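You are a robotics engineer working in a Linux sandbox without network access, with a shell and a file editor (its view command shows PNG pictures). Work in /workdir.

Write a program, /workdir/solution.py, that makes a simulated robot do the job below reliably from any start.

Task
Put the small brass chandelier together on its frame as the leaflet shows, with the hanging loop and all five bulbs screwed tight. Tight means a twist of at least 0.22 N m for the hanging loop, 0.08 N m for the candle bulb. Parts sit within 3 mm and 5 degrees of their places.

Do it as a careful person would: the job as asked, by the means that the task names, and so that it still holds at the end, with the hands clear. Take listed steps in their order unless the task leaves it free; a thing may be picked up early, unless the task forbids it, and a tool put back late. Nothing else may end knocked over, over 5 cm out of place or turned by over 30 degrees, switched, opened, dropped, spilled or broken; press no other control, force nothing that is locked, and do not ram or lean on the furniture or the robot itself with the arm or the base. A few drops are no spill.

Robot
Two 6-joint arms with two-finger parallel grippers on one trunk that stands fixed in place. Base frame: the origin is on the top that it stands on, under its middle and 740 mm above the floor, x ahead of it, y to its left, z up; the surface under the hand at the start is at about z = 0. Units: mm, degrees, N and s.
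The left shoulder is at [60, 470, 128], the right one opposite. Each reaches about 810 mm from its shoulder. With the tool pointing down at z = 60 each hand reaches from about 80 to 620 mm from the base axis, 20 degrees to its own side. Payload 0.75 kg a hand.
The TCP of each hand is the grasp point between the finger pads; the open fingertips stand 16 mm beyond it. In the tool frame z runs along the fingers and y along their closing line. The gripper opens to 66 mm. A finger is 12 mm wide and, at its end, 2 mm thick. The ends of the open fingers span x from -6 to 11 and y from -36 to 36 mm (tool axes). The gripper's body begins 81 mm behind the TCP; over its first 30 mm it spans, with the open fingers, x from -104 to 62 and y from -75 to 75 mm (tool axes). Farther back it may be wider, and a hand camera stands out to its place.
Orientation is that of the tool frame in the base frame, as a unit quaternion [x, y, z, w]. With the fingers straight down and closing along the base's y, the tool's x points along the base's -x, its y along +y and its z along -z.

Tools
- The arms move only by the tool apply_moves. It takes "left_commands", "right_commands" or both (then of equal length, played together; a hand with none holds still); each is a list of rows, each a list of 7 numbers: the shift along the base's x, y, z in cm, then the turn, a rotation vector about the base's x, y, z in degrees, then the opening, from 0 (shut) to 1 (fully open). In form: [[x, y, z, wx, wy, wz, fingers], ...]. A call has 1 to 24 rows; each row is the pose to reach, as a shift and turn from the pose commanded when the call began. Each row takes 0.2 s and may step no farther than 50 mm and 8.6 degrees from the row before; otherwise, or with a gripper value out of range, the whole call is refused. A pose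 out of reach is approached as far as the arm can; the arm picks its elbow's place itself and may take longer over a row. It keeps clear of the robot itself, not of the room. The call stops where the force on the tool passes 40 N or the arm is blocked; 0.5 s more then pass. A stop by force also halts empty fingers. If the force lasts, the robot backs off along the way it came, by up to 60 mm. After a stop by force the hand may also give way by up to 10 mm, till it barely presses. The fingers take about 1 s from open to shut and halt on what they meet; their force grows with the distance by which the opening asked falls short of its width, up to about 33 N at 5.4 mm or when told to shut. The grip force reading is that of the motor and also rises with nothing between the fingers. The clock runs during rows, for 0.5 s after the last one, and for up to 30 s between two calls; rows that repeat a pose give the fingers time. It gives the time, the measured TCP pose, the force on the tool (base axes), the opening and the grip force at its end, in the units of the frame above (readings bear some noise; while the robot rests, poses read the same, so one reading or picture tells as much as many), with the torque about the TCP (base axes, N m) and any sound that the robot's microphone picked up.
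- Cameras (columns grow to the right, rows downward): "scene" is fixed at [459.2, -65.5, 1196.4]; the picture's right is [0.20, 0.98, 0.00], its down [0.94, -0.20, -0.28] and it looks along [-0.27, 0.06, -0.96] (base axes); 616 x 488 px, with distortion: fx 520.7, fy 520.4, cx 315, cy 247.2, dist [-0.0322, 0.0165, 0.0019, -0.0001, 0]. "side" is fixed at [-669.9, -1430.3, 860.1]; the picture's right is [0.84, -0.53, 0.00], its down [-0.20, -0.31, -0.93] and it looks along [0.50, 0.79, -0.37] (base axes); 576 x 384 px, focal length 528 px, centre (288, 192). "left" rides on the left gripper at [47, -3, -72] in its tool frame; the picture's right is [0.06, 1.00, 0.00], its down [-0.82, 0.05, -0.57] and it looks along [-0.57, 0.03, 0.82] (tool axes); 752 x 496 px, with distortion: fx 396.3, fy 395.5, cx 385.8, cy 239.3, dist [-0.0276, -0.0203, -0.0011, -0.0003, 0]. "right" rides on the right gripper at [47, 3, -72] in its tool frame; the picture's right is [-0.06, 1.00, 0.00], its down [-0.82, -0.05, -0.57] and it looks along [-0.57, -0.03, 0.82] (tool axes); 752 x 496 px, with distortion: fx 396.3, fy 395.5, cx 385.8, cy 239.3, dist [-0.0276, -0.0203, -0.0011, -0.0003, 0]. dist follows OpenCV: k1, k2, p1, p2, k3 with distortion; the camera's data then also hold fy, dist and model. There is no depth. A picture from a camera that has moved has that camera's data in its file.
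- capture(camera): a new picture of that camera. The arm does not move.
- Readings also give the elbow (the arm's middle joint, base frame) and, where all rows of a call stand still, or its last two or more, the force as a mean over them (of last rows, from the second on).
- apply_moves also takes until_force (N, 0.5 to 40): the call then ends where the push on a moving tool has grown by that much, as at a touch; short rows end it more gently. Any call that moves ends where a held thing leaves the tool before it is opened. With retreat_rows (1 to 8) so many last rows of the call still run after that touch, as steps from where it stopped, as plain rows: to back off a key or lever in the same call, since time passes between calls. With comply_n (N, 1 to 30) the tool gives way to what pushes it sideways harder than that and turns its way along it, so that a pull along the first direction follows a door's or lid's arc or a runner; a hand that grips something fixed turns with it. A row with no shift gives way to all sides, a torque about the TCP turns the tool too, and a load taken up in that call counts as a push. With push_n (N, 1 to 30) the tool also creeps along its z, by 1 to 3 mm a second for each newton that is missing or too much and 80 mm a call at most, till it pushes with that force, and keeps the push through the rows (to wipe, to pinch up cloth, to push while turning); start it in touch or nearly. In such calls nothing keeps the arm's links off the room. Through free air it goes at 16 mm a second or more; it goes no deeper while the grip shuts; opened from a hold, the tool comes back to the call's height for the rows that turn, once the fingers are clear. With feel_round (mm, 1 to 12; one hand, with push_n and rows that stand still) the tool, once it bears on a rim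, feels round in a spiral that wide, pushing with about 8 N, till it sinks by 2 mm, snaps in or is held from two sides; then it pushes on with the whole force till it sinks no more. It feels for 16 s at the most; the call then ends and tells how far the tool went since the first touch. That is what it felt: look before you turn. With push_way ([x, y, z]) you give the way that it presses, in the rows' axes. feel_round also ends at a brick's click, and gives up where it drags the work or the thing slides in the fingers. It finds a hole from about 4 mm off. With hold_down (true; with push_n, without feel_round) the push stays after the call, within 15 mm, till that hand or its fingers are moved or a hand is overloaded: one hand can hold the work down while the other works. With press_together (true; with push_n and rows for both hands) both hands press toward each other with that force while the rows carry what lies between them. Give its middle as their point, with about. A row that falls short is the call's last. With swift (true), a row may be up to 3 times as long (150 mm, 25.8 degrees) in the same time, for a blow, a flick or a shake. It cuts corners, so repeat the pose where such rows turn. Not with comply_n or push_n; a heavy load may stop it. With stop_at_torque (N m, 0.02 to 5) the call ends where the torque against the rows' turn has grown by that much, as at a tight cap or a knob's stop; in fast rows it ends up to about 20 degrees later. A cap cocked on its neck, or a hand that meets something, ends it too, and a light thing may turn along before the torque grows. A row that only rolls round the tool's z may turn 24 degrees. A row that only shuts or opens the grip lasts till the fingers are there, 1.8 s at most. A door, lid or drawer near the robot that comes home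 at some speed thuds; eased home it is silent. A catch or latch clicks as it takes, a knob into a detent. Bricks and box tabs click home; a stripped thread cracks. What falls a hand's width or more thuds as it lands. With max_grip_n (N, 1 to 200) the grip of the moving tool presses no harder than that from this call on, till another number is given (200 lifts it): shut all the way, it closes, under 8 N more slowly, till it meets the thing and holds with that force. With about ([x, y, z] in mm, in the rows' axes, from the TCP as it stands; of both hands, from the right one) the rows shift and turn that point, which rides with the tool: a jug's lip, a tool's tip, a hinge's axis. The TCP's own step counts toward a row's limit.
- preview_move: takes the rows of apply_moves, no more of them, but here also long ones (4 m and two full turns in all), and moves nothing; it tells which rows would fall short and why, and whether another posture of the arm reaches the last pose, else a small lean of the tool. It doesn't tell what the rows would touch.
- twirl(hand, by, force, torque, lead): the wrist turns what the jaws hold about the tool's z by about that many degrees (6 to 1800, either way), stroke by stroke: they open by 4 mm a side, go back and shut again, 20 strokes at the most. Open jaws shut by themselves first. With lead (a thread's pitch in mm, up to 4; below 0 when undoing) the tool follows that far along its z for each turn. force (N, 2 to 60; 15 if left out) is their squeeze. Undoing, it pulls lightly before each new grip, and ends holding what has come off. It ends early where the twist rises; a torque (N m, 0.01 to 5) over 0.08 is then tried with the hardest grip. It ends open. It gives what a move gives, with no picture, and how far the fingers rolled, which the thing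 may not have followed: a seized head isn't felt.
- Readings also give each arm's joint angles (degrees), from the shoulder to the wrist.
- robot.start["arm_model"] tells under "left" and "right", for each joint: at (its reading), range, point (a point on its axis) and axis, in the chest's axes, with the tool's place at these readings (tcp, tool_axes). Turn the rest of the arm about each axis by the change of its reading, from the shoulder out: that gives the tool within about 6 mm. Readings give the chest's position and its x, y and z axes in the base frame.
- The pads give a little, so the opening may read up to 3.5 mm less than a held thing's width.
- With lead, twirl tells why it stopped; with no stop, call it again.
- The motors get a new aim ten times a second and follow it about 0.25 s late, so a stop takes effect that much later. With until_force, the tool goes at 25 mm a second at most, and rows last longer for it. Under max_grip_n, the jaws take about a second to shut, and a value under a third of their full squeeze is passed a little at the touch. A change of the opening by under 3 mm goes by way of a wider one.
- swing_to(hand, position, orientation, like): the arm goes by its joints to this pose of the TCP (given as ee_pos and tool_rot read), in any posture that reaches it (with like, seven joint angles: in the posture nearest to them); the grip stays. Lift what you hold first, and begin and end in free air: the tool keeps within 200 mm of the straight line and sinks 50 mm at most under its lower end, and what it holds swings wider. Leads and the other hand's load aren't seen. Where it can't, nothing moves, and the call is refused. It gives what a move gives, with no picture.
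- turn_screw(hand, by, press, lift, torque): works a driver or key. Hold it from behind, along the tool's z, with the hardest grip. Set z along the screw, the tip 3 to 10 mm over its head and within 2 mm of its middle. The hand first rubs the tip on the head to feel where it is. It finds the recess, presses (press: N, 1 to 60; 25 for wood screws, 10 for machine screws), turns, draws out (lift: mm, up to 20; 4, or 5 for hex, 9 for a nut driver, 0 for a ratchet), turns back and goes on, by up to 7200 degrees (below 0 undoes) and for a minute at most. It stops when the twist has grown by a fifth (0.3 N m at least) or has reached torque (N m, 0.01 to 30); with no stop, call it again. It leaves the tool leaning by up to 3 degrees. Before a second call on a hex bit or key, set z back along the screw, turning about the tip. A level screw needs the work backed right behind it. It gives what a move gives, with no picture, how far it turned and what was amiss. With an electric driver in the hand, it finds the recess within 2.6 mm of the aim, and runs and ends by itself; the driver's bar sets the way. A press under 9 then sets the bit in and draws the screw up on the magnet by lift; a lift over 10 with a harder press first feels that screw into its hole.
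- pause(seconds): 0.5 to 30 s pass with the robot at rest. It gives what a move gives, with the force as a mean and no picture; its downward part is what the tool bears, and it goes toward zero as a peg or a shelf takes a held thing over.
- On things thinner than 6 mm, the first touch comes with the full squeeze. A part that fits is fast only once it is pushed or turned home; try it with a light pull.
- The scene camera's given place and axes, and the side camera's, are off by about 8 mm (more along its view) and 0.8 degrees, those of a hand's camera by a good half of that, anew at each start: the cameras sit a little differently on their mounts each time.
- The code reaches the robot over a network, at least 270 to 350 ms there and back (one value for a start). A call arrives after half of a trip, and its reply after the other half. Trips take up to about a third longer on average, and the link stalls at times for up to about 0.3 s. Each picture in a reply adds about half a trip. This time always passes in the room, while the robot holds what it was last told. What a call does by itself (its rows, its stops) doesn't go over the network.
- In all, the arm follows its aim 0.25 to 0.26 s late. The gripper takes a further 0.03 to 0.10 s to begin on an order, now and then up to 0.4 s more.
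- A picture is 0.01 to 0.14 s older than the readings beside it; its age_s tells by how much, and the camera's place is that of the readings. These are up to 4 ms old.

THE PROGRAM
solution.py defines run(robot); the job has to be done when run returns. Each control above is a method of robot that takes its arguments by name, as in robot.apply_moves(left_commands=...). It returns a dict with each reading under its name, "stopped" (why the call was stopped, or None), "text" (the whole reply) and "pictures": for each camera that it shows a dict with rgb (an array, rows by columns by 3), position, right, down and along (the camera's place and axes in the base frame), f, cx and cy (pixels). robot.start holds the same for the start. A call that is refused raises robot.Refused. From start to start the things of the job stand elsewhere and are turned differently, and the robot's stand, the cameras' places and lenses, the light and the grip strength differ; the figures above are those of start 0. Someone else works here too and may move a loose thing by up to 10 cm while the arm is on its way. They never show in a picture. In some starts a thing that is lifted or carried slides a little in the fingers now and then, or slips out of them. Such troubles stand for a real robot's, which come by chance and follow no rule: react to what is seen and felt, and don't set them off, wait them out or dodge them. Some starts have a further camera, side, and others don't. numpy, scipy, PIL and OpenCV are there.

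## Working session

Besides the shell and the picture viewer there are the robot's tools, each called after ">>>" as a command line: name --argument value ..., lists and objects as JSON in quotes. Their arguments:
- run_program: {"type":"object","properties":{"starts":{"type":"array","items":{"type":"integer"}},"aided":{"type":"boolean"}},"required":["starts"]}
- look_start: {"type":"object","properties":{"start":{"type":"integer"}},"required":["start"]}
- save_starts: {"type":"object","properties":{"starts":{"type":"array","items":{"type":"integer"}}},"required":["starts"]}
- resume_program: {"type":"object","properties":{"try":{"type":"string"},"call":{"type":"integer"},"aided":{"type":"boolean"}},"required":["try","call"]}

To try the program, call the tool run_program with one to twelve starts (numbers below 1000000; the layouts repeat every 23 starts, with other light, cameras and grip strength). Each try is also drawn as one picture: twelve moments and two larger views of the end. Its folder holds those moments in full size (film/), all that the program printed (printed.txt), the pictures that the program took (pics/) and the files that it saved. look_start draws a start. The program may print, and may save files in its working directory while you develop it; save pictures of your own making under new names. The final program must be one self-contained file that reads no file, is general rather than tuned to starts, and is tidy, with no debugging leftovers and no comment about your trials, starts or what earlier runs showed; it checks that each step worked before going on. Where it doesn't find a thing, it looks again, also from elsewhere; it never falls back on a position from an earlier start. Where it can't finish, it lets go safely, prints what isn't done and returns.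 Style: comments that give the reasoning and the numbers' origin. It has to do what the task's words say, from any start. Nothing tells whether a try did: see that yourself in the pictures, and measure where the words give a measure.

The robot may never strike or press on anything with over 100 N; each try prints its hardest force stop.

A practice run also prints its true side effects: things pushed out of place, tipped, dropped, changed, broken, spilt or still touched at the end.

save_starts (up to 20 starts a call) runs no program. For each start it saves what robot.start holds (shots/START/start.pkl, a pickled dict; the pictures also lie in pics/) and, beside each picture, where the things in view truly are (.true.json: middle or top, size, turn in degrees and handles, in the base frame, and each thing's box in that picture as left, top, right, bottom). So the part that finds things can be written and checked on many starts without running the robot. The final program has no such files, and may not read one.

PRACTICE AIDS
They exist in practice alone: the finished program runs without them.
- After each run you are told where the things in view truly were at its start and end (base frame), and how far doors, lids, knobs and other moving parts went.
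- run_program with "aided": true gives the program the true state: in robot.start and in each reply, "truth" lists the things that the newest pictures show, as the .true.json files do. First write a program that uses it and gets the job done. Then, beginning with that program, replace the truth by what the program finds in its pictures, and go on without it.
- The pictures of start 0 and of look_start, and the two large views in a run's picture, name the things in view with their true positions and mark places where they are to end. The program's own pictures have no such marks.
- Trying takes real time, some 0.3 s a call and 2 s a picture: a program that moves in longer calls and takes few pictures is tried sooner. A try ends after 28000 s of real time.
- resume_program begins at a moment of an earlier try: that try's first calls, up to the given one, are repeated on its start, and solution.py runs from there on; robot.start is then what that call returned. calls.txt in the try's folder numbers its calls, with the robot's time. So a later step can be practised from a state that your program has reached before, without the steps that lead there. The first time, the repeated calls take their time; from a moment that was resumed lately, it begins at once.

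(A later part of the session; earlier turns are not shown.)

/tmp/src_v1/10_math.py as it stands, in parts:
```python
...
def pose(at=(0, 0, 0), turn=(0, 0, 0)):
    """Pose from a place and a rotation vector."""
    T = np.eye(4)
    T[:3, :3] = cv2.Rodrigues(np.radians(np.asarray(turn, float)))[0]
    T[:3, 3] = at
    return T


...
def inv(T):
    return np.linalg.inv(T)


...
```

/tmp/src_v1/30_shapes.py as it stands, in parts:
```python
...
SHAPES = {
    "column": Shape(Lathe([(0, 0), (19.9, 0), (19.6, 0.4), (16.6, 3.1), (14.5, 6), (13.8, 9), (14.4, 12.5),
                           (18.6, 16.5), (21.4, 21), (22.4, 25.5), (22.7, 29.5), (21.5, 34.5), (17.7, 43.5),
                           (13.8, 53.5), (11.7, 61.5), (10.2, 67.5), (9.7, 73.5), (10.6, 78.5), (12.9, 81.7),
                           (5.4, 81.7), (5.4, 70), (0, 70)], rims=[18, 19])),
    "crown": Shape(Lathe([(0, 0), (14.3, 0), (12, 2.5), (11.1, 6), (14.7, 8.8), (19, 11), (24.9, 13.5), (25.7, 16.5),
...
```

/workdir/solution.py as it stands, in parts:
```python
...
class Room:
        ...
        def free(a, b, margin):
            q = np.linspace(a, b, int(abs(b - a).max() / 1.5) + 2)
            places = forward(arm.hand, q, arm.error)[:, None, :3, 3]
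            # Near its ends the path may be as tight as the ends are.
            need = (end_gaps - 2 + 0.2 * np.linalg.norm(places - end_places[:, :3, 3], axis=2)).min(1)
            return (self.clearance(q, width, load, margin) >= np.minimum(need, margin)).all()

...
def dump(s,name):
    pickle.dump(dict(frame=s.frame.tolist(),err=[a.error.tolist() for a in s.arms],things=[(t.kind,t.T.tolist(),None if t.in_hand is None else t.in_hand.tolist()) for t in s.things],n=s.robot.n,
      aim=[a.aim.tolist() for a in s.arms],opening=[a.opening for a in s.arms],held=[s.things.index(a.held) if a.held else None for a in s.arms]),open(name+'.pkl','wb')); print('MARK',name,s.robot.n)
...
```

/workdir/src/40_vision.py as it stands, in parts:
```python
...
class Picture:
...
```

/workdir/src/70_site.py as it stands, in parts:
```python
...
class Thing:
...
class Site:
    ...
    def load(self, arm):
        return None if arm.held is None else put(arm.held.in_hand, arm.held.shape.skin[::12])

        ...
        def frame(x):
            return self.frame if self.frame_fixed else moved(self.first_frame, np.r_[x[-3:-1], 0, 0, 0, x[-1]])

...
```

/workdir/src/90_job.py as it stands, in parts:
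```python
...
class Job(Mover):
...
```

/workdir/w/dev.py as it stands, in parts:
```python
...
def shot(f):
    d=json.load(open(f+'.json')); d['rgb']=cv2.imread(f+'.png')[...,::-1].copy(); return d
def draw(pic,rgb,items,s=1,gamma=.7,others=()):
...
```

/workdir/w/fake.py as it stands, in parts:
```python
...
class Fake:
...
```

>>> run_program --starts '[15,7,1,2]' --aided true

```text
start 15: the program ran to its end; ended at 667 s after 173 calls; force stops 0; side effects: none; picture: runs/029_start15/film.png
truly, at the start (base frame, mm): brass column middle [253.0, 203.0, 41.0], turned -89.0 degrees; brass crown middle [362.0, 287.0, 12.0], turned -102.0 degrees; candle sleeve middle [38.0, 347.0, 29.0], turned -53.0 degrees; candle sleeve middle [77.0, 209.0, 29.0], turned -119.0 degrees; candle sleeve middle [306.0, 134.0, 29.0], turned -66.0 degrees; candle sleeve middle [246.0, 362.0, 29.0], turned -89.0 degrees; candle sleeve middle [294.0, 306.0, 29.0], turned -107.0 degrees; hanging loop middle [249.0, 420.0, 27.0], turned -76.0 degrees; candle bulb middle [65.0, -173.0, 52.0], turned -64.0 degrees; candle bulb middle [94.0, -232.0, 52.0], turned -64.0 degrees; candle bulb middle [124.0, -291.0, 52.0], turned -64.0 degrees; candle bulb middle [139.0, -173.0, 52.0], turned -64.0 degrees; candle bulb middle [168.0, -232.0, 52.0], turned -64.0 degrees; leaflet middle [457.0, -236.0, 133.0], turned -77.0 degrees
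truly, at the end (base frame, mm): brass column middle [253.0, 203.0, 41.0], turned -89.0 degrees; brass crown middle [362.0, 287.0, 12.0], turned -102.0 degrees; candle sleeve middle [38.0, 347.0, 29.0], turned -53.0 degrees; candle sleeve middle [77.0, 209.0, 29.0], turned -119.0 degrees; candle sleeve middle [306.0, 134.0, 29.0], turned -66.0 degrees; candle sleeve middle [246.0, 362.0, 29.0], turned -89.0 degrees; candle sleeve middle [294.0, 306.0, 29.0], turned -107.0 degrees; hanging loop middle [249.0, 420.0, 27.0], turned -76.0 degrees; candle bulb middle [65.0, -173.0, 52.0], turned -64.0 degrees; candle bulb middle [94.0, -232.0, 52.0], turned -64.0 degrees; candle bulb middle [124.0, -291.0, 52.0], turned -64.0 degrees; candle bulb middle [139.0, -173.0, 52.0], turned -64.0 degrees; candle bulb middle [168.0, -232.0, 52.0], turned -64.0 degrees; leaflet middle [481.0, -247.0, 133.0], turned -99.0 degrees; bulb holder middle [124.0, -217.0, 11.0], turned -64.0 degrees
3 overview [307.2   4.4  -0. ] [-0.  -0.   0.2] 391 0.85 
28 frame [298.7   7.5   0. ] [1, 1, 1, 1, 1, 1, 1, 1, 1, 1] 
28 leaflet 0.3 [ 453.8 -240.3] -77.95 964 0.47 
58 found bulb [ 120.2 -292.7   51.8] up 1.0 score 0.33 108 0.97 
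58 found crown [363.1 283.7  11.5] up 1.0 score 0.6 269 0.95 
58 found column [253.  200.2  40.4] up 1.0 score 0.49 511 0.94 
58 found bulb [ 165.1 -234.3   51.8] up 1.0 score 0.44 256 0.92 
58 found bulb [ 136.2 -175.    51.8] up 1.0 score 0.28 173 0.89 
58 found sleeve [ 39.1 345.4  28.6] up 1.0 score 0.37 180 0.87 
58 found sleeve [ 77.1 207.4  28.7] up 1.0 score 0.43 238 0.86 
58 found bulb [  91.4 -233.4   51.9] up 1.0 score 0.31 160 0.86 
58 found sleeve [247.  358.7  28.5] up 1.0 score 0.4 295 0.85 
58 found bulb [  62.6 -174.1   51.9] up 1.0 score 0.35 165 0.84 
58 found sleeve [294.2 303.   28.6] up 1.0 score 0.51 335 0.84 
58 found sleeve [305.6 130.7  28.6] up 1.0 score 0.42 416 0.81 
58   not loop [251.5 417.1  26.3] up 1.0 score 0.34 226 0.51 
58 holder [ 120.2 -217.6   -0.1] 561 0.68 
88   not loop [251.4 417.   26.3] up 1.0 score 0.37 443 0.5 
119 found loop [250.1 416.9  26.2] up 1.0 score 0.3 384 0.69 
119 leaflet off [0. 0. 0. 0. 0. 0.] -41.87 
119 leaflet way 100 [ 30.3 -10.4   0.   -0.   -0.1 -22. ] 40.57 9.57 
119 leaflet grip right [185.  -55.1  82.2] [-0.9 -0.2 -0.3] [ 0.3 -0.4 -0.8] 12.67 
124  shut 2.8 [ 0.5  1.1  0.6 -0.4  1.2 -0.5] 
126  dragged 2.8 [-0.1 -0.4  1.2  0.3  1.  -0.6] [ 3.2 -2.3 -2.2] [11. 25. 21.] 
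144 leaflet 0.19 [ 480.  -254.2] -101.75 629 0.27 
159 leaflet 0.21 [ 480.3 -254. ] -101.83 1308 0.29 
Stopped: the leaflet is not found. Not done: column, crown, hanging loop, sleeve 1, sleeve 2, sleeve 3, sleeve 4, sleeve 5, bulb 1, bulb 2, bulb 3, bulb 4, bulb 5
cpu 740 calls 173

start 7: the program ran to its end; ended at 428 s after 115 calls; force stops 0; side effects: none; picture: runs/029_start7/film.png
truly, at the start (base frame, mm): brass column middle [239.0, 231.0, 41.0], turned -96.0 degrees; brass crown middle [324.0, 252.0, 12.0], turned -70.0 degrees; candle sleeve middle [57.0, 260.0, 29.0], turned -63.0 degrees; candle sleeve middle [285.0, 398.0, 29.0], turned -62.0 degrees; candle sleeve middle [175.0, 207.0, 29.0], turned -106.0 degrees; candle sleeve middle [233.0, 368.0, 29.0], turned -73.0 degrees; candle sleeve middle [158.0, 296.0, 29.0], turned -54.0 degrees; hanging loop middle [433.0, 312.0, 27.0], turned -72.0 degrees; candle bulb middle [186.0, -165.0, 52.0], turned -94.0 degrees; candle bulb middle [182.0, -231.0, 52.0], turned -94.0 degrees; candle bulb middle [178.0, -296.0, 52.0], turned -94.0 degrees; candle bulb middle [250.0, -202.0, 52.0], turned -94.0 degrees; candle bulb middle [246.0, -268.0, 52.0], turned -94.0 degrees; leaflet middle [436.0, -280.0, 133.0], turned -78.0 degrees; bulb holder middle [215.0, -233.0, 11.0], turned -94.0 degrees
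truly, at the end (base frame, mm): brass column middle [239.0, 231.0, 41.0], turned -96.0 degrees; brass crown middle [324.0, 252.0, 12.0], turned -70.0 degrees; candle sleeve middle [57.0, 260.0, 29.0], turned -63.0 degrees; candle sleeve middle [285.0, 398.0, 29.0], turned -62.0 degrees; candle sleeve middle [175.0, 207.0, 29.0], turned -106.0 degrees; candle sleeve middle [233.0, 368.0, 29.0], turned -73.0 degrees; candle sleeve middle [158.0, 296.0, 29.0], turned -54.0 degrees; hanging loop middle [433.0, 312.0, 27.0], turned -72.0 degrees; candle bulb middle [186.0, -165.0, 52.0], turned -94.0 degrees; candle bulb middle [182.0, -231.0, 52.0], turned -94.0 degrees; candle bulb middle [178.0, -296.0, 52.0], turned -94.0 degrees; candle bulb middle [250.0, -202.0, 52.0], turned -94.0 degrees; candle bulb middle [246.0, -268.0, 52.0], turned -94.0 degrees; leaflet middle [436.0, -320.0, 133.0], turned -96.0 degrees; bulb holder middle [215.0, -233.0, 11.0], turned -94.0 degrees; tall side middle [270.0, 724.0, 51.0], turned 0.0 degrees
3 overview [301.3   3.8  -0. ] [-0.  -0.  -0.1] 344 0.89 
30 frame [295.5  12.2   0. ] [1, 1, 1, 1, 1, 1, 1, 1, 1, 1] 
30 leaflet 0.27 [ 430.5 -273.9] -78.48 911 0.57 
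60 found crown [319.8 253.3  11.6] up 1.0 score 0.57 187 1.0 
60 found column [235.3 232.5  40.6] up 1.0 score 0.46 379 0.97 
60 found bulb [ 175.2 -295.2   51.8] up 1.0 score 0.36 111 0.95 
60 found bulb [ 243.1 -266.3   51.8] up 1.0 score 0.43 235 0.94 
60 found sleeve [171.2 208.2  28.6] up 1.0 score 0.44 258 0.93 
60 found bulb [ 247.2 -200.6   51.8] up 1.0 score 0.42 251 0.92 
60 found sleeve [228.9 368.8  28.6] up 1.0 score 0.47 257 0.91 
60 found sleeve [280.3 399.5  28.6] up 1.0 score 0.48 229 0.9 
60 found bulb [ 179.2 -229.2   51.7] up 1.0 score 0.38 199 0.89 
60 found sleeve [ 53.5 261.1  28.6] up 1.0 score 0.45 234 0.88 
60 found bulb [ 183.2 -163.4   51.7] up 1.0 score 0.4 237 0.88 
60 found sleeve [153.9 297.2  28.6] up 1.0 score 0.45 203 0.86 
60 found loop [428.2 314.1  26.3] up 1.0 score 0.34 186 0.82 
60 holder [ 214.3 -231.7   -0. ] 527 0.54 
60 leaflet off [0. 0. 0. 0. 0. 0.] -12.53 
60 leaflet way 40 [ 30.2 -10.7  -0.1  -0.1  -0.  -22. ] 28.64 -2.37 
60 leaflet grip right [185.  -55.1  82.2] [-0.9 -0.2 -0.3] [ 0.3 -0.4 -0.8] 13.67 
65  shut 2.6 [-1.1  1.4  0.8 -0.4  1.  -0.4] 
66  dragged 5.3 [ -5.8 -33.7   0.7  -2.    0.1  -3.8] [ -7.2 -34.1   4.7] [ 48.  49. 162.] 
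84 leaflet 0.13 [ 439.9 -288.7] -94.03 531 0.23 
100 leaflet 0.15 [ 359.7 -262.5] -97.96 731 0.19 
Stopped: the leaflet is not found. Not done: column, crown, hanging loop, sleeve 1, sleeve 2, sleeve 3, sleeve 4, sleeve 5, bulb 1, bulb 2, bulb 3, bulb 4, bulb 5
cpu 232 calls 115

start 1: the program ran to its end; ended at 1829 s after 764 calls; force stops 0; side effects: none; picture: runs/029_start1/film.png
truly, at the start (base frame, mm): brass column middle [258.0, 202.0, 41.0], turned -100.0 degrees; brass crown middle [455.0, 323.0, 12.0], turned -89.0 degrees; candle sleeve middle [127.0, 283.0, 29.0], turned -127.0 degrees; candle sleeve middle [142.0, 363.0, 29.0], turned -91.0 degrees; candle sleeve middle [115.0, 170.0, 29.0], turned -114.0 degrees; candle sleeve middle [357.0, 235.0, 29.0], turned -121.0 degrees; candle sleeve middle [352.0, 323.0, 29.0], turned -104.0 degrees; hanging loop middle [280.0, 337.0, 27.0], turned -90.0 degrees; candle bulb middle [313.0, -115.0, 52.0], turned -86.0 degrees; candle bulb middle [317.0, -181.0, 52.0], turned -86.0 degrees; candle bulb middle [322.0, -247.0, 52.0], turned -86.0 degrees; candle bulb middle [381.0, -143.0, 52.0], turned -86.0 degrees; candle bulb middle [385.0, -209.0, 52.0], turned -86.0 degrees; leaflet middle [541.0, -263.0, 133.0], turned -92.0 degrees; bulb holder middle [350.0, -179.0, 11.0], turned -86.0 degrees
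truly, at the end (base frame, mm): brass column middle [299.0, 10.0, 127.0], turned -92.0 degrees; brass crown middle [300.0, 11.0, 180.0], turned -140.0 degrees; candle sleeve middle [254.0, -130.0, 123.0], turned -38.0 degrees; candle sleeve middle [255.0, 150.0, 123.0], turned 161.0 degrees; candle sleeve middle [420.0, -76.0, 123.0], turned -96.0 degrees; candle sleeve middle [420.0, 97.0, 123.0], turned -24.0 degrees; candle sleeve middle [152.0, 10.0, 123.0], turned -92.0 degrees; hanging loop middle [300.0, 10.0, 219.0], turned -75.0 degrees; candle bulb middle [152.0, 10.0, 182.0], turned -177.0 degrees; candle bulb middle [420.0, -77.0, 182.0], turned -113.0 degrees; candle bulb middle [420.0, 97.0, 182.0], turned -88.0 degrees; candle bulb middle [254.0, -131.0, 182.0], turned -142.0 degrees; candle bulb middle [254.0, 151.0, 182.0], turned -76.0 degrees; bulb holder middle [351.0, -179.0, 11.0], turned -86.0 degrees; leaflet middle [541.0, -263.0, 133.0], turned -92.0 degrees; tall side middle [270.0, 724.0, 51.0], turned 0.0 degrees
 -0.  -0.6 -0. ] [ 0.3  1.4 -0.1] [ 0. -2.  2.] 32.2 
686    try 3 [  9. -11.  45.] 32.2 -0.23 
687    try 6 [-10.   0.  55.] 32.5 -2.43 
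691  spot [ 0.3  0.2 -0.3  0.1  0.1 -0. ] 88 0.97 [k81] est-truth [-3.6 -2.  -0.5] tilt 0
691 DONE bulb 4 [  0.3   0.2  -0.3   0.1   0.1 -20.5] 
691 GRIP bulb 5 right [ 374.8 -148.8    7.9] up 1.0 pitch 35.0 depth 6.0 score 40.75 
694  spot [ 0.3  0.2  0.   0.1 -0.   0. ] 95 0.96 [k82] est-truth [-6.  -5.6 -0.2] tilt 0
696  spot [-0.1  0.2 -0.4  0.  -0.   0. ] 176 0.9 [k83] est-truth [-6.1 -5.4 -0.6] tilt 0
701  shut 32.8 [ 0.1  1.1  0.8  0.2 -0.2  0.2] 
703  held [ 0.1 -0.1 -0.8  0.1 -0.8 -0.4] 172 0.87 [k84] est-truth [-5.7 -5.1 -0.9] tilt 0
706  held [ 0.3  0.   0.   0.  -0.3 -0.2] 173 0.88 [k85] est-truth [-6.2 -4.3 -0.8] tilt 1
706  local [ 0.2 -0.1 -0.2  0.  -0.1 -0.2] 588 0.89 [k86]
712    over [0.6 1.1 5.6] tilt [-0.3 -0.4] F [-0.9 -0.8  0.7] w 32.8 
713    down [-0.7  0.  -6.6] tilt [-0.2 -0.4] F [1.2 1.2 3.2] w 32.8 
715    turned [ 0.   0.8 -7.5] tilt [-0.6 -0.5] F [-0.1 -1.8  1.6] w 32.8 
716    pulled [-1.3 -0.4 -6.4] tilt [0.5 0.7] F [  4.    3.8 -15.4] w 32.8 
719  stroke 330.0 right -30.0 0 
723  spot [ 0.6  0.3 -0.3 -0.1 -0.  -0. ] 89 0.98 [k87] est-truth [-5.1 -2.8  0. ] tilt 0
725  spot [ 0.  -0.2 -0.4  0.2 -0.2  0. ] 198 0.98 [k88] est-truth [-5.2 -3.1 -0.4] tilt 0
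727   shut 32.5 [ 0.   0.1 -1.   0.   0.1  0.4] [-5.  8.  1.] 
729   swept -30.0 -344.59 [-0.2  0.3 -2.9 -0.5  0.2  0. ] [ 0.7  0.1 -4.1] [8. 8. 0.] 32.5 
735   shut 32.0 [-0.3 -0.1 -0.5  0.   0.1  0.2] [-8. -3.  0.] 
737   swept -30.0 -344.9 [-0.   0.2 -2.5 -0.6  0.5  0. ] [2.  2.6 0.8] [-9.  8.  4.] 32.3 
743   shut 32.6 [-0.2 -0.1 -1.   0.2 -0.1  0.3] [-10.  -2.  -1.] 
745   swept -30.0 -344.65 [-0.2  0.1 -2.6 -0.8  0.6  0. ] [ 0.6 -0.8 -0.1] [-8. 25.  5.] 32.7 
751   shut 32.1 [ 0.1 -0.1 -0.5  0.1 -0.   0.3] [-8. -7. -2.] 
  STOP 752 stopped in row 10 (right hand): the torque grew by the amount asked; the commanded pose is now the measured one
753   swept -30.0 -100.02 [-0.1 -0.2 -1.3  0.1 -0.5 -0. ] [0.2 1.4 0.1] [ -5.  -2. -14.] 32.1 
754    try 3 [ 37. -19.  13.] 32.0 -0.6 
755    try 6 [ 4. -4. 17.] 32.0 -3.68 
756    try 9 [-11.   4.  22.] 32.0 -6.19 
757    try 12 [-3. -1. 35.] 32.1 -8.47 
758    try 15 [-11.  11.  49.] 32.0 -10.39 
762  spot [-0.1  0.  -0.3  0.1  0.1  0. ] 87 0.91 [k89] est-truth [-5.7 -3.3 -0.4] tilt 0
762 DONE bulb 5 [  -0.1    0.    -0.3    0.     0.1 -110.4] 
The chandelier is put together.
cpu 284 calls 764

start 2: the program ran to its end; ended at 477 s after 141 calls; force stops 0; side effects: none; picture: runs/029_start2/film.png
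truly, at the start (base frame, mm): brass column middle [420.0, 221.0, 41.0], turned -114.0 degrees; brass crown middle [333.0, 336.0, 12.0], turned -95.0 degrees; candle sleeve middle [124.0, 280.0, 29.0], turned -120.0 degrees; candle sleeve middle [110.0, 231.0, 29.0], turned -100.0 degrees; candle sleeve middle [186.0, 273.0, 29.0], turned -109.0 degrees; candle sleeve middle [324.0, 270.0, 29.0], turned -86.0 degrees; candle sleeve middle [255.0, 297.0, 29.0], turned -129.0 degrees; hanging loop middle [187.0, 468.0, 27.0], turned -93.0 degrees; candle bulb middle [74.0, -140.0, 52.0], turned -80.0 degrees; candle bulb middle [86.0, -205.0, 52.0], turned -80.0 degrees; candle bulb middle [97.0, -270.0, 52.0], turned -80.0 degrees; candle bulb middle [145.0, -161.0, 52.0], turned -80.0 degrees; candle bulb middle [156.0, -226.0, 52.0], turned -80.0 degrees; bulb holder middle [118.0, -200.0, 11.0], turned -80.0 degrees; leaflet middle [526.0, -257.0, 133.0], turned -96.0 degrees
truly, at the end (base frame, mm): brass column middle [301.0, 10.0, 127.0], turned 21.0 degrees; brass crown middle [300.0, 9.0, 180.0], turned -96.0 degrees; candle sleeve middle [124.0, 280.0, 29.0], turned -120.0 degrees; candle sleeve middle [110.0, 231.0, 29.0], turned -100.0 degrees; candle sleeve middle [186.0, 273.0, 29.0], turned -109.0 degrees; candle sleeve middle [324.0, 270.0, 29.0], turned -86.0 degrees; candle sleeve middle [255.0, 297.0, 29.0], turned -129.0 degrees; hanging loop middle [187.0, 468.0, 27.0], turned -93.0 degrees; candle bulb middle [74.0, -140.0, 52.0], turned -80.0 degrees; candle bulb middle [86.0, -205.0, 52.0], turned -80.0 degrees; candle bulb middle [97.0, -270.0, 52.0], turned -80.0 degrees; candle bulb middle [145.0, -161.0, 52.0], turned -80.0 degrees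; candle bulb middle [156.0, -226.0, 52.0], turned -80.0 degrees; bulb holder middle [118.0, -200.0, 11.0], turned -80.0 degrees; leaflet middle [526.0, -257.0, 133.0], turned -96.0 degrees; tall side middle [270.0, 724.0, 51.0], turned 0.0 degrees
[486.6 -56.6  28.7] up 1.0 score 0.13 236 0.47 
91 leaflet off [0. 0. 0. 0. 0. 0.] 69.43 
91 GRIP column left [424.8 219.5  -0.3] up 1.0 pitch 45.0 depth 6.0 score 42.87 
94  spot [ 0.2 -0.7 -0.  -0.   0.1 -0. ] 170 0.95 [k0] est-truth [ 5.  -2.2 -0.5] tilt 0
96  spot [ 0.4  0.2 -0.2  0.2 -0.1 -0. ] 321 0.86 [k1] est-truth [ 5.3 -2.1 -0.6] tilt 0
98  shut 42.9 [-1.  -0.4  0.  -0.6  0.2 -0.3] 
100  held [ 2.4 -0.3 -0.8 -0.   0.2  0.1] 267 0.85 [k2] est-truth [ 4.8 -2.1 -1.1] tilt 1
104  held [ 0.2 -0.  -0.  -0.  -0.1  0.2] 268 0.92 [k3] est-truth [ 3.1 -1.1 -1.3] tilt 1
104  local [ 0.2  0.1 -0.2  0.  -0.  -0. ] 270 0.93 [k4]
107    over [-0.3  0.2  3.9] tilt [-0.1 -0.1] F [ 0.3 -2.  -2.7] w 42.9 
108    down [-0.6  0.3 -7.4] tilt [0.1 0.1] F [ 1.6 -5.4 -0.6] w 42.9 
109    home [   0.2    0.1 -112.7] tilt [-0.4  0.4] F [ 2.  -3.2  0.6] w 42.9 
113  spot [ 0.8  0.3 -1.3 -0.  -0.2  0. ] 136 0.92 [k5] est-truth [ 3.1 -1.  -1.1] tilt 0
113 DONE column [ 0.8  0.3 -1.3 -0.2 -0.2 75. ] 
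113 GRIP crown left [338.1 334.3  -0.1] up 1.0 pitch 35.0 depth 6.0 score 35.48 
116  spot [ 0.3  0.   0.2 -0.6  0.4  0. ] 111 0.97 [k6] est-truth [ 5.5 -1.6 -0.3] tilt 0
118  spot [ 0.4  0.5  0.3  0.3 -0.3  0. ] 224 0.92 [k7] est-truth [ 5.8 -1.2  0. ] tilt 0
125  shut 48.9 [-1.6 -0.2 -0.3 -0.1  0.3  0.1] 
127  held [ 2.6 -1.2 -0.2  0.  -0.2 -0.2] 185 0.92 [k8] est-truth [ 5.5 -1.4 -1.2] tilt 1
130  held [ 0.2  0.  -0.3  0.   0.  -0.1] 185 0.91 [k9] est-truth [ 3.8 -0.5  0. ] tilt 1
130  local [ 0.   0.   0.1 -0.  -0.   0. ] 261 0.91 [k10]
134    over [0.3 0.1 3.7] tilt [-0.2 -0.1] F [ 0.4 -1.  -2.2] w 48.9 
135    down [ 2.4  0.8 -7.3] tilt [-0.2  0.2] F [ 4.1 -4.2  0.8] w 48.9 
136    home [  2.9   1.2 -34.9] tilt [-0.4  0.5] F [ 0.7 -1.1  0.6] w 48.9 
140  spot [ 0.5 -0.   0.3 -0.2 -0.1 -0. ] 104 0.86 [k11] est-truth [ 3.9 -0.3 -0.1] tilt 0
140 DONE crown [  0.5  -0.    0.3  -0.2  -0.2 -60. ] 
hanging loop: neither hand finds a grip on the loop
hanging loop: neither hand finds a grip on the loop
hanging loop: neither hand finds a grip on the loop
hanging loop: neither hand finds a grip on the loop
hanging loop: neither hand finds a grip on the loop
hanging loop: neither hand finds a grip on the loop
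hanging loop: neither hand finds a grip on the loop
hanging loop: neither hand finds a grip on the loop
Stopped: the hanging loop could not be fitted. Not done: hanging loop, sleeve 1, sleeve 2, sleeve 3, sleeve 4, sleeve 5, bulb 1, bulb 2, bulb 3, bulb 4, bulb 5
cpu 300 calls 141
```

```bash
cd /workdir; ls runs/029_start7/pics | grep png | wc -l; ls runs/029_start7/pics | grep png | tail -22 | tr '\n' ' '; ls runs/029_start7/film; sed -n 60,72p runs/029_start7/calls.txt | cut -c1-220; head -40 runs/029_start2/printed.txt
```

```text
47
071_right.png 074_right.png 076_right.png 079_right.png 095_left.png 098_left.png 100_left.png 103_right.png 106_right.png 108_right.png 112_left.png 114_left.png 117_left.png 121_right.png 123_right.png 126_right.png 131_left.png 133_left.png 136_left.png 139_right.png 142_right.png 144_right.png 00_0s.png
01_19s.png
02_42s.png
03_67s.png
04_106s.png
05_136s.png
06_153s.png
07_187s.png
08_251s.png
09_297s.png
10_369s.png
11_428s.png
60 216.7 s apply_moves
61 250.9 s apply_moves
62 253.0 s apply_moves
63 254.2 s apply_moves
64 256.0 s apply_moves
65 257.3 s pause
66 261.2 s apply_moves
67 262.8 s apply_moves
68 264.6 s apply_moves
69 266.6 s apply_moves
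70 270.7 s apply_moves
71 273.1 s apply_moves
72 273.4 s capture
3 overview [310.3  26.6   0. ] [ 0.  -0.  -0.3] 354 0.95 
27 frame [303.3   9.    0. ] [1, 1, 1, 1, 1, 1, 1, 1, 1, 1] 
27 leaflet 0.24 [ 528.2 -261.8] -97.22 588 0.46 
59 found crown [338.1 334.3  11.5] up 1.0 score 0.62 234 0.96 
59 found column [424.7 219.5  40.6] up 1.0 score 0.49 336 0.95 
59 found bulb [  99.  -271.    51.8] up 1.0 score 0.27 91 0.95 
59 found bulb [ 158.4 -227.2   51.7] up 1.0 score 0.38 144 0.94 
59 found loop [192.7 467.4  26.2] up 1.0 score 0.34 203 0.89 
59 found sleeve [191.2 272.3  28.6] up 1.0 score 0.39 225 0.85 
59 found sleeve [259.2 296.4  28.6] up 1.0 score 0.45 306 0.84 
59 found bulb [ 147.4 -162.    51.8] up 1.0 score 0.37 142 0.84 
59 found sleeve [114.9 230.8  28.6] up 1.0 score 0.4 236 0.83 
59 found bulb [  87.5 -206.    51.8] up 1.0 score 0.3 111 0.83 
59 found sleeve [128.8 279.4  28.6] up 1.0 score 0.42 272 0.79 
59 found bulb [  76.8 -140.6   51.8] up 1.0 score 0.25 132 0.76 
59   not sleeve [329.3 269.4  28.7] up 1.0 score 0.46 358 0.63 
59 holder [ 120.7 -200.2   -0.5] 436 1.0 
59   not sleeve [ 161.7 -278.4   11. ] up -0.03 score 0.2 50 0.62 
59   not sleeve [ 134.8 -114.3   10.9] up -0.02 score 0.17 128 0.61 
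59   not sleeve [464.6 -70.8  11.6] up 0.04 score 0.24 106 0.58 
59   not sleeve [ 462.2 -110.9   12. ] up -0.01 score 0.19 67 0.46 
91 found sleeve [328.9 269.1  28.5] up 1.0 score 0.48 760 0.79 
91   not sleeve [486.6 -56.6  28.7] up 1.0 score 0.13 236 0.47 
91 leaflet off [0. 0. 0. 0. 0. 0.] 69.43 
91 GRIP column left [424.8 219.5  -0.3] up 1.0 pitch 45.0 depth 6.0 score 42.87 
94  spot [ 0.2 -0.7 -0.  -0.   0.1 -0. ] 170 0.95 [k0] est-truth [ 5.  -2.2 -0.5] tilt 0
96  spot [ 0.4  0.2 -0.2  0.2 -0.1 -0. ] 321 0.86 [k1] est-truth [ 5.3 -2.1 -0.6] tilt 0
98  shut 42.9 [-1.  -0.4  0.  -0.6  0.2 -0.3] 
100  held [ 2.4 -0.3 -0.8 -0.   0.2  0.1] 267 0.85 [k2] est-truth [ 4.8 -2.1 -1.1] tilt 1
104  held [ 0.2 -0.  -0.  -0.  -0.1  0.2] 268 0.92 [k3] est-truth [ 3.1 -1.1 -1.3] tilt 1
104  local [ 0.2  0.1 -0.2  0.  -0.  -0. ] 270 0.93 [k4]
107    over [-0.3  0.2  3.9] tilt [-0.1 -0.1] F [ 0.3 -2.  -2.7] w 42.9 
108    down [-0.6  0.3 -7.4] tilt [0.1 0.1] F [ 1.6 -5.4 -0.6] w 42.9 
109    home [   0.2    0.1 -112.7] tilt [-0.4  0.4] F [ 2.  -3.2  0.6] w 42.9 
113  spot [ 0.8  0.3 -1.3 -0.  -0.2  0. ] 136 0.92 [k5] est-truth [ 3.1 -1.  -1.1] tilt 0
113 DONE column [ 0.8  0.3 -1.3 -0.2 -0.2 75. ] 
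113 GRIP crown left [338.1 334.3  -0.1] up 1.0 pitch 35.0 depth 6.0 score 35.48 
116  spot [ 0.3  0.   0.2 -0.6  0.4  0. ] 111 0.97 [k6] est-truth [ 5.5 -1.6 -0.3] tilt 0
118  spot [ 0.4  0.5  0.3  0.3 -0.3  0. ] 224 0.92 [k7] est-truth [ 5.8 -1.2  0. ] tilt 0
125  shut 48.9 [-1.6 -0.2 -0.3 -0.1  0.3  0.1] 
```

View /workdir/runs/029_start7/film.png

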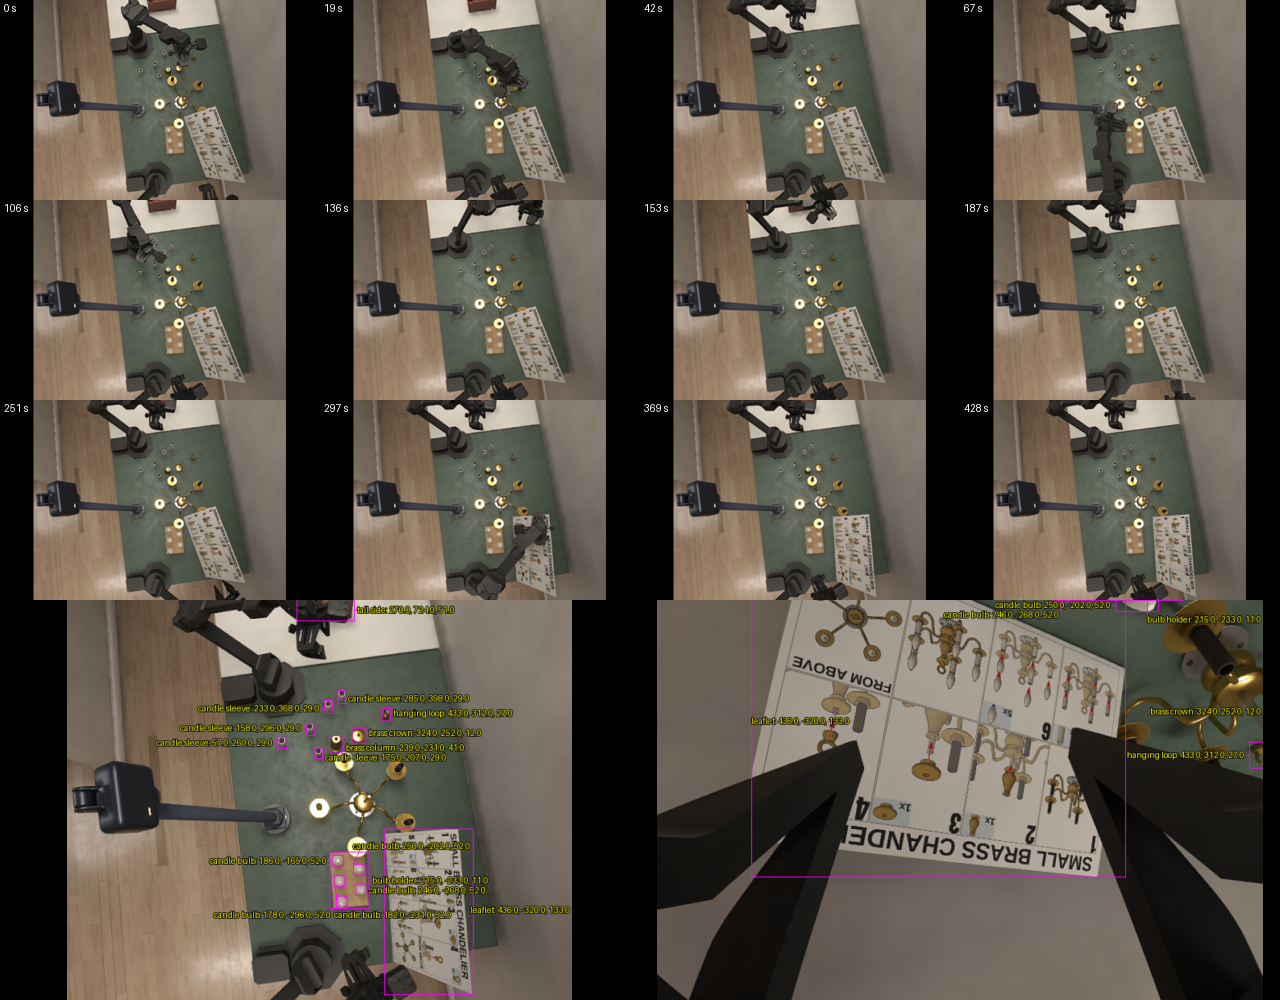

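```bash
cd /workdir; ls runs/029_start7/pics | grep png | tr '\n' ' '; grep -c capture runs/029_start7/calls.txt; ls runs/029_start7 runs/029_start7/pics | head -20; cat runs/029_start7/pics/071_right.json; python3 - <<'E'
import pickle
L=pickle.load(open('/workdir/runs/029_start7/log.pkl','rb'))
print(L[2]); print(L[3]['r'].keys())
E
```

```text
000_left.png 000_right.png 000_scene.png 000_side.png 003_scene.png 006_left.png 010_left.png 013_left.png 017_left.png 019_left.png 023_right.png 028_right.png 033_right.png 036_right.png 039_right.png 043_left.png 045_left.png 048_left.png 051_left.png 054_left.png 057_left.png 060_left.png 063_right.png 066_right.png 069_right.png 071_right.png 074_right.png 076_right.png 079_right.png 095_left.png 098_left.png 100_left.png 103_right.png 106_right.png 108_right.png 112_left.png 114_left.png 117_left.png 121_right.png 123_right.png 126_right.png 131_left.png 133_left.png 136_left.png 139_right.png 142_right.png 144_right.png 43
runs/029_start7:
calls.txt
film
film.png
kept.pkl
log.pkl
pics
printed.txt
solution.py

runs/029_start7/pics:
000_left.json
000_left.png
000_right.json
000_right.png
000_scene.json
000_scene.png
000_side.json
000_side.png
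003_scene.json
{"position": [333.4, -126.2, 345.0], "right": [0.5092, 0.86, 0.0338], "down": [0.8127, -0.4934, 0.3101], "along": [0.2834, -0.1305, -0.9501], "f": 396.3, "cx": 385.8, "cy": 239.3, "fy": 395.5, "dist": [-0.0276, -0.0203, -0.0011, -0.0003, 0], "model": "radial", "age_s": 0.018}{'n': 3, 'name': 'capture', 'kw': {'camera': 'scene'}, 'r': {'stopped': None, 'text': 'taken', 'taken': '', 'truth': [{'name': 'brass column', 'centre': [239.0, 231.0, 41.0], 'size': [47.0, 47.0, 82.0], 'yaw': -96.0, 'tilt': 0, 'foot_top_z': [0.0, 82.0]}, {'name': 'brass crown', 'centre': [324.0, 252.0, 12.0], 'size': [54.0, 54.0, 24.0], 'yaw': -70.0, 'tilt': 0, 'foot_top_z': [0.0, 24.0]}, {'name': 'candle sleeve', 'centre': [57.0, 260.0, 29.0], 'size': [24.0, 24.0, 57.0], 'yaw': -63.0, 'tilt': 0, 'foot_top_z': [0.0, 57.0]}, {'name': 'candle sleeve', 'centre': [285.0, 398.0, 29.0], 'size': [24.0, 24.0, 57.0], 'yaw': -62.0, 'tilt': 0, 'foot_top_z': [0.0, 57.0]}, {'name': 'candle sleeve', 'centre': [175.0, 207.0, 29.0], 'size': [24.0, 24.0, 57.0], 'yaw': -106.0, 'tilt': 0, 'foot_top_z': [0.0, 57.0]}, {'name': 'candle sleeve', 'centre': [233.0, 368.0, 29.0], 'size': [24.0, 24.0, 57.0], 'yaw': -73.0, 'tilt': 0, 'foot_top_z': [0.0, 57.0]}, {'name': 'candle sleeve', 'centre': [158.0, 296.0, 29.0], 'size': [24.0, 24.0, 57.0], 'yaw': -54.0, 'tilt': 0, 'foot_top_z': [0.0, 57.0]}, {'name': 'hanging loop', 'centre': [433.0, 312.0, 27.0], 'size': [40.0, 27.0, 54.0], 'yaw': -72.0, 'tilt': 0, 'foot_top_z': [0.0, 54.0]}, {'name': 'candle bulb', 'centre': [186.0, -165.0, 52.0], 'size': [34.0, 34.0, 88.0], 'yaw': -94.0, 'tilt': 0, 'foot_top_z': [8.0, 96.0]}, {'name': 'candle bulb', 'centre': [182.0, -231.0, 52.0], 'size': [34.0, 34.0, 88.0], 'yaw': -94.0, 'tilt': 0, 'foot_top_z': [8.0, 96.0]}, {'name':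 'candle bulb', 'centre': [178.0, -296.0, 52.0], 'size': [34.0, 34.0, 88.0], 'yaw': -94.0, 'tilt': 0, 'foot_top_z': [8.0, 96.0]}, {'name': 'candle bulb', 'centre': [250.0, -202.0, 52.0], 'size': [34.0, 34.0, 88.0], 'yaw': -94.0, 'tilt': 0, 'foot_top_z': [8.0, 96.0]}, {'name': 'candle bulb', 'centre': [246.0, -268.0, 52.0], 'size': [34.0, 34.0, 88.0], 'yaw': -94.0, 'tilt': 0, 'foot_top_z': [8.0, 96.0]}, {'name': 'leaflet', 'centre': [436.0, -280.0, 133.0], 'size': [420.0, 193.0, 265.0], 'yaw': -78.0, 'tilt': 0, 'foot_top_z': [0.0, 265.0]}, {'name': 'bulb holder', 'centre': [215.0, -233.0, 11.0], 'size': [180.0, 115.0, 22.0], 'yaw': -94.0, 'tilt': 0, 'foot_top_z': [0.0, 22.0]}, {'name': 'tall side', 'centre': [270.0, 724.0, 51.0], 'size': [205.0, 18.0, 102.0], 'yaw': 0.0, 'tilt': 0, 'foot_top_z': [0.0, 102.0]}]}}
dict_keys(['stopped', 'text', 'time', 'left_ee_pos', 'left_tool_rot', 'left_wrist_force', 'left_moment', 'left_grip_width', 'left_grasp_force', 'left_joint angles', 'left_elbow', 'right_ee_pos', 'right_tool_rot', 'right_wrist_force', 'right_moment', 'right_grip_width', 'right_grasp_force', 'right_joint angles', 'right_elbow', "left joints allow a turn about the tool's z of", 'chest position', 'chest axes', 'truth'])
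```

```bash
cd /workdir; export OMP_NUM_THREADS=1; cat > w/rp.py <<'E'
# replays a run offline with its own solution.py and pickles the job's state at each call of the named methods
import sys,pickle,glob,json,cv2,numpy as np,os
class End(BaseException): pass
class Replay:
    class Refused(Exception): pass
    def __init__(s,run):
        s.d=f'/workdir/runs/{run}'; s.L=pickle.load(open(s.d+'/log.pkl','rb')); s.i=0
        st=int(run.split('start')[1]); fs=sorted(glob.glob(s.d+'/pics/*.png'),key=lambda f:int(os.path.basename(f).split('_')[0]))
        s.fs=[f for f in fs if not os.path.basename(f).startswith('000_')]
        s.start=pickle.load(open(f'/workdir/shots/{st}/start.pkl','rb'))
    def __getattr__(s,name):
        def f(**kw):
            if s.i>=len(s.L): raise End
            e=s.L[s.i]; s.i+=1; assert e['name']==name,(s.i,e['name'],name); r=dict(e['r'])
            if name=='capture':
                f=s.fs.pop(0); d=json.load(open(f[:-4]+'.json')); d['rgb']=cv2.imread(f)[...,::-1].copy(); d['file']=f; r['pictures']={kw['camera']:d}
            return r
        return f
if __name__=='__main__':
    run=sys.argv[1]; stop=int(sys.argv[2]); G={'__name__':'sol'}; exec(open(f'/workdir/runs/{run}/solution.py').read(),G)
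    os.chdir('/tmp'); R=Replay(run); D=[]
    P=G['Picture']; init=P.__init__
    def i2(s,shot): init(s,shot); s.file=shot.get('file')
    P.__init__=i2
    def snap(job,pictures,tag):
        D.append(dict(tag=tag,n=R.i,frame=job.frame,err=[a.error for a in job.arms],things=[(t.kind,t.T,bool(t.place)) for t in job.things],truth=job.robot.truth,
            pics=[dict(file=p.file,T=p.T,robot=p.robot,free=p.free.astype(bool),hand=p.arm.hand if p.arm else None) for p in pictures]))
        pickle.dump(D,open(f'/tmp/ds_{run}.pkl','wb'))
        if len(D)>=stop: raise End
    S=G['Search']; idf=S.identify; lk=G['likely']
    def identify(job,pictures,points): snap(job,pictures,'identify'); idf(job,pictures,points)
    S.identify=identify
    def likely(pictures,shape,*a):
        if shape is G['SHAPES']['leaflet']: f=sys._getframe(1).f_locals; snap(f['self'],f['pictures'],'leaflet')
        return lk(pictures,shape,*a)
    G['likely']=likely
    try: G['_run'](G['Spy'](R))
    except End: pass
E
(python3 w/rp.py 029_start7 3 | cut -c1-150 | tail -4) & (python3 w/rp.py 029_start2 2 | tail -3; python3 w/rp.py 029_start1 2 | tail -3;  python3 w/rp.py 029_start15 2 | tail -3) ; wait; ls -la /tmp/ds_*
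```

```text
3 overview [310.3  26.6   0. ] [ 0.  -0.  -0.3] 354 0.95 
27 frame [303.3   9.    0. ] [1, 1, 1, 1, 1, 1, 1, 1, 1, 1] 
27 leaflet 0.24 [ 528.2 -261.8] -97.22 588 0.46 
60 leaflet way 40 [ 30.2 -10.7  -0.1  -0.1  -0.  -22. ] 28.64 -2.37 
60 leaflet grip right [185.  -55.1  82.2] [-0.9 -0.2 -0.3] [ 0.3 -0.4 -0.8] 13.67 
65  shut 2.6 [-1.1  1.4  0.8 -0.4  1.  -0.4] 
66  dragged 5.3 [ -5.8 -33.7   0.7  -2.    0.1  -3.8] [ -7.2 -34.1   4.7] [ 48.  49. 162.] 
3 overview [311.5   7.9   0. ] [ 0.  -0.  -0.6] 387 0.84 
27 frame [295.9   6.    0. ] [1, 1, 1, 1, 1, 1, 1, 1, 1, 1] 
27 leaflet 0.26 [ 534.2 -270.4] -93.08 706 0.59 
3 overview [307.2   4.4  -0. ] [-0.  -0.   0.2] 391 0.85 
28 frame [298.7   7.5   0. ] [1, 1, 1, 1, 1, 1, 1, 1, 1, 1] 
28 leaflet 0.3 [ 453.8 -240.3] -77.95 964 0.47 
-rw-r--r-- 1 agent agent  9607051 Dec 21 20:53 /tmp/ds_029_start1.pkl
-rw-r--r-- 1 agent agent  9607092 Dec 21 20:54 /tmp/ds_029_start15.pkl
-rw-r--r-- 1 agent agent  9607065 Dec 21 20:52 /tmp/ds_029_start2.pkl
-rw-r--r-- 1 agent agent 11872555 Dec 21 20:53 /tmp/ds_029_start7.pkl
```

```bash
cd /workdir; export OMP_NUM_THREADS=1; cat > w/ds.py <<'E'
from fake import *
def load(run,k):
    d=pickle.load(open(f'/tmp/ds_{run}.pkl','rb'))[k]; s=Job(Fake(int(run.split('start')[1])%23)); s.frame=s.first_frame=d['frame']; s.frame_fixed=True
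    for a,e in zip(s.arms,d['err']): a.error=e
    for kind,T,pl in d['things']: s.things.append(Thing(kind,T)); s.things[-1].place=pl
    P=[]
    for e in d['pics']:
        sh=shot(e['file'][:-4]); p=Picture(sh); p.rgb=sh['rgb']; p.T=e['T']; p.robot=e['robot']; p.free=e['free'].astype(np.float32); p.file=e['file']; p.arm=getattr(s,e['hand']) if e['hand'] else None; P.append(p)
    st=int(run.split('start')[1])%23; G=s.frame@inv(pose([350 if st in(9,12) else 300,10,0]))
    return s,P,G,d
def true_T(G,t): return G@pose([*t['centre'][:2],0],[0,0,t['yaw']])
def sheet(ims,cols,f='/tmp/a.png',sc=1):
    h=max(i.shape[0] for i in ims); w=max(i.shape[1] for i in ims); ims=[cv2.copyMakeBorder(i,0,h-i.shape[0],0,w-i.shape[1],0) for i in ims]
    while len(ims)%cols: ims.append(ims[0]*0)
    cv2.imwrite(f,cv2.resize(np.vstack([np.hstack(ims[i:i+cols]) for i in range(0,len(ims),cols)]),None,fx=sc,fy=sc,interpolation=cv2.INTER_AREA))
E
cat > /tmp/t16.py <<'E'
import sys; sys.path.insert(0,'/workdir/w')
from ds import *
s,P,G,d=load('029_start7',2)
T=G@pose([436,-320,0],[0,0,-96])
sheet([draw(p,p.rgb,[(SHAPES['leaflet'],T)]) for p in P],3,sc=.8)
E
python3 /tmp/t16.py
```

```text
(no output)
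```

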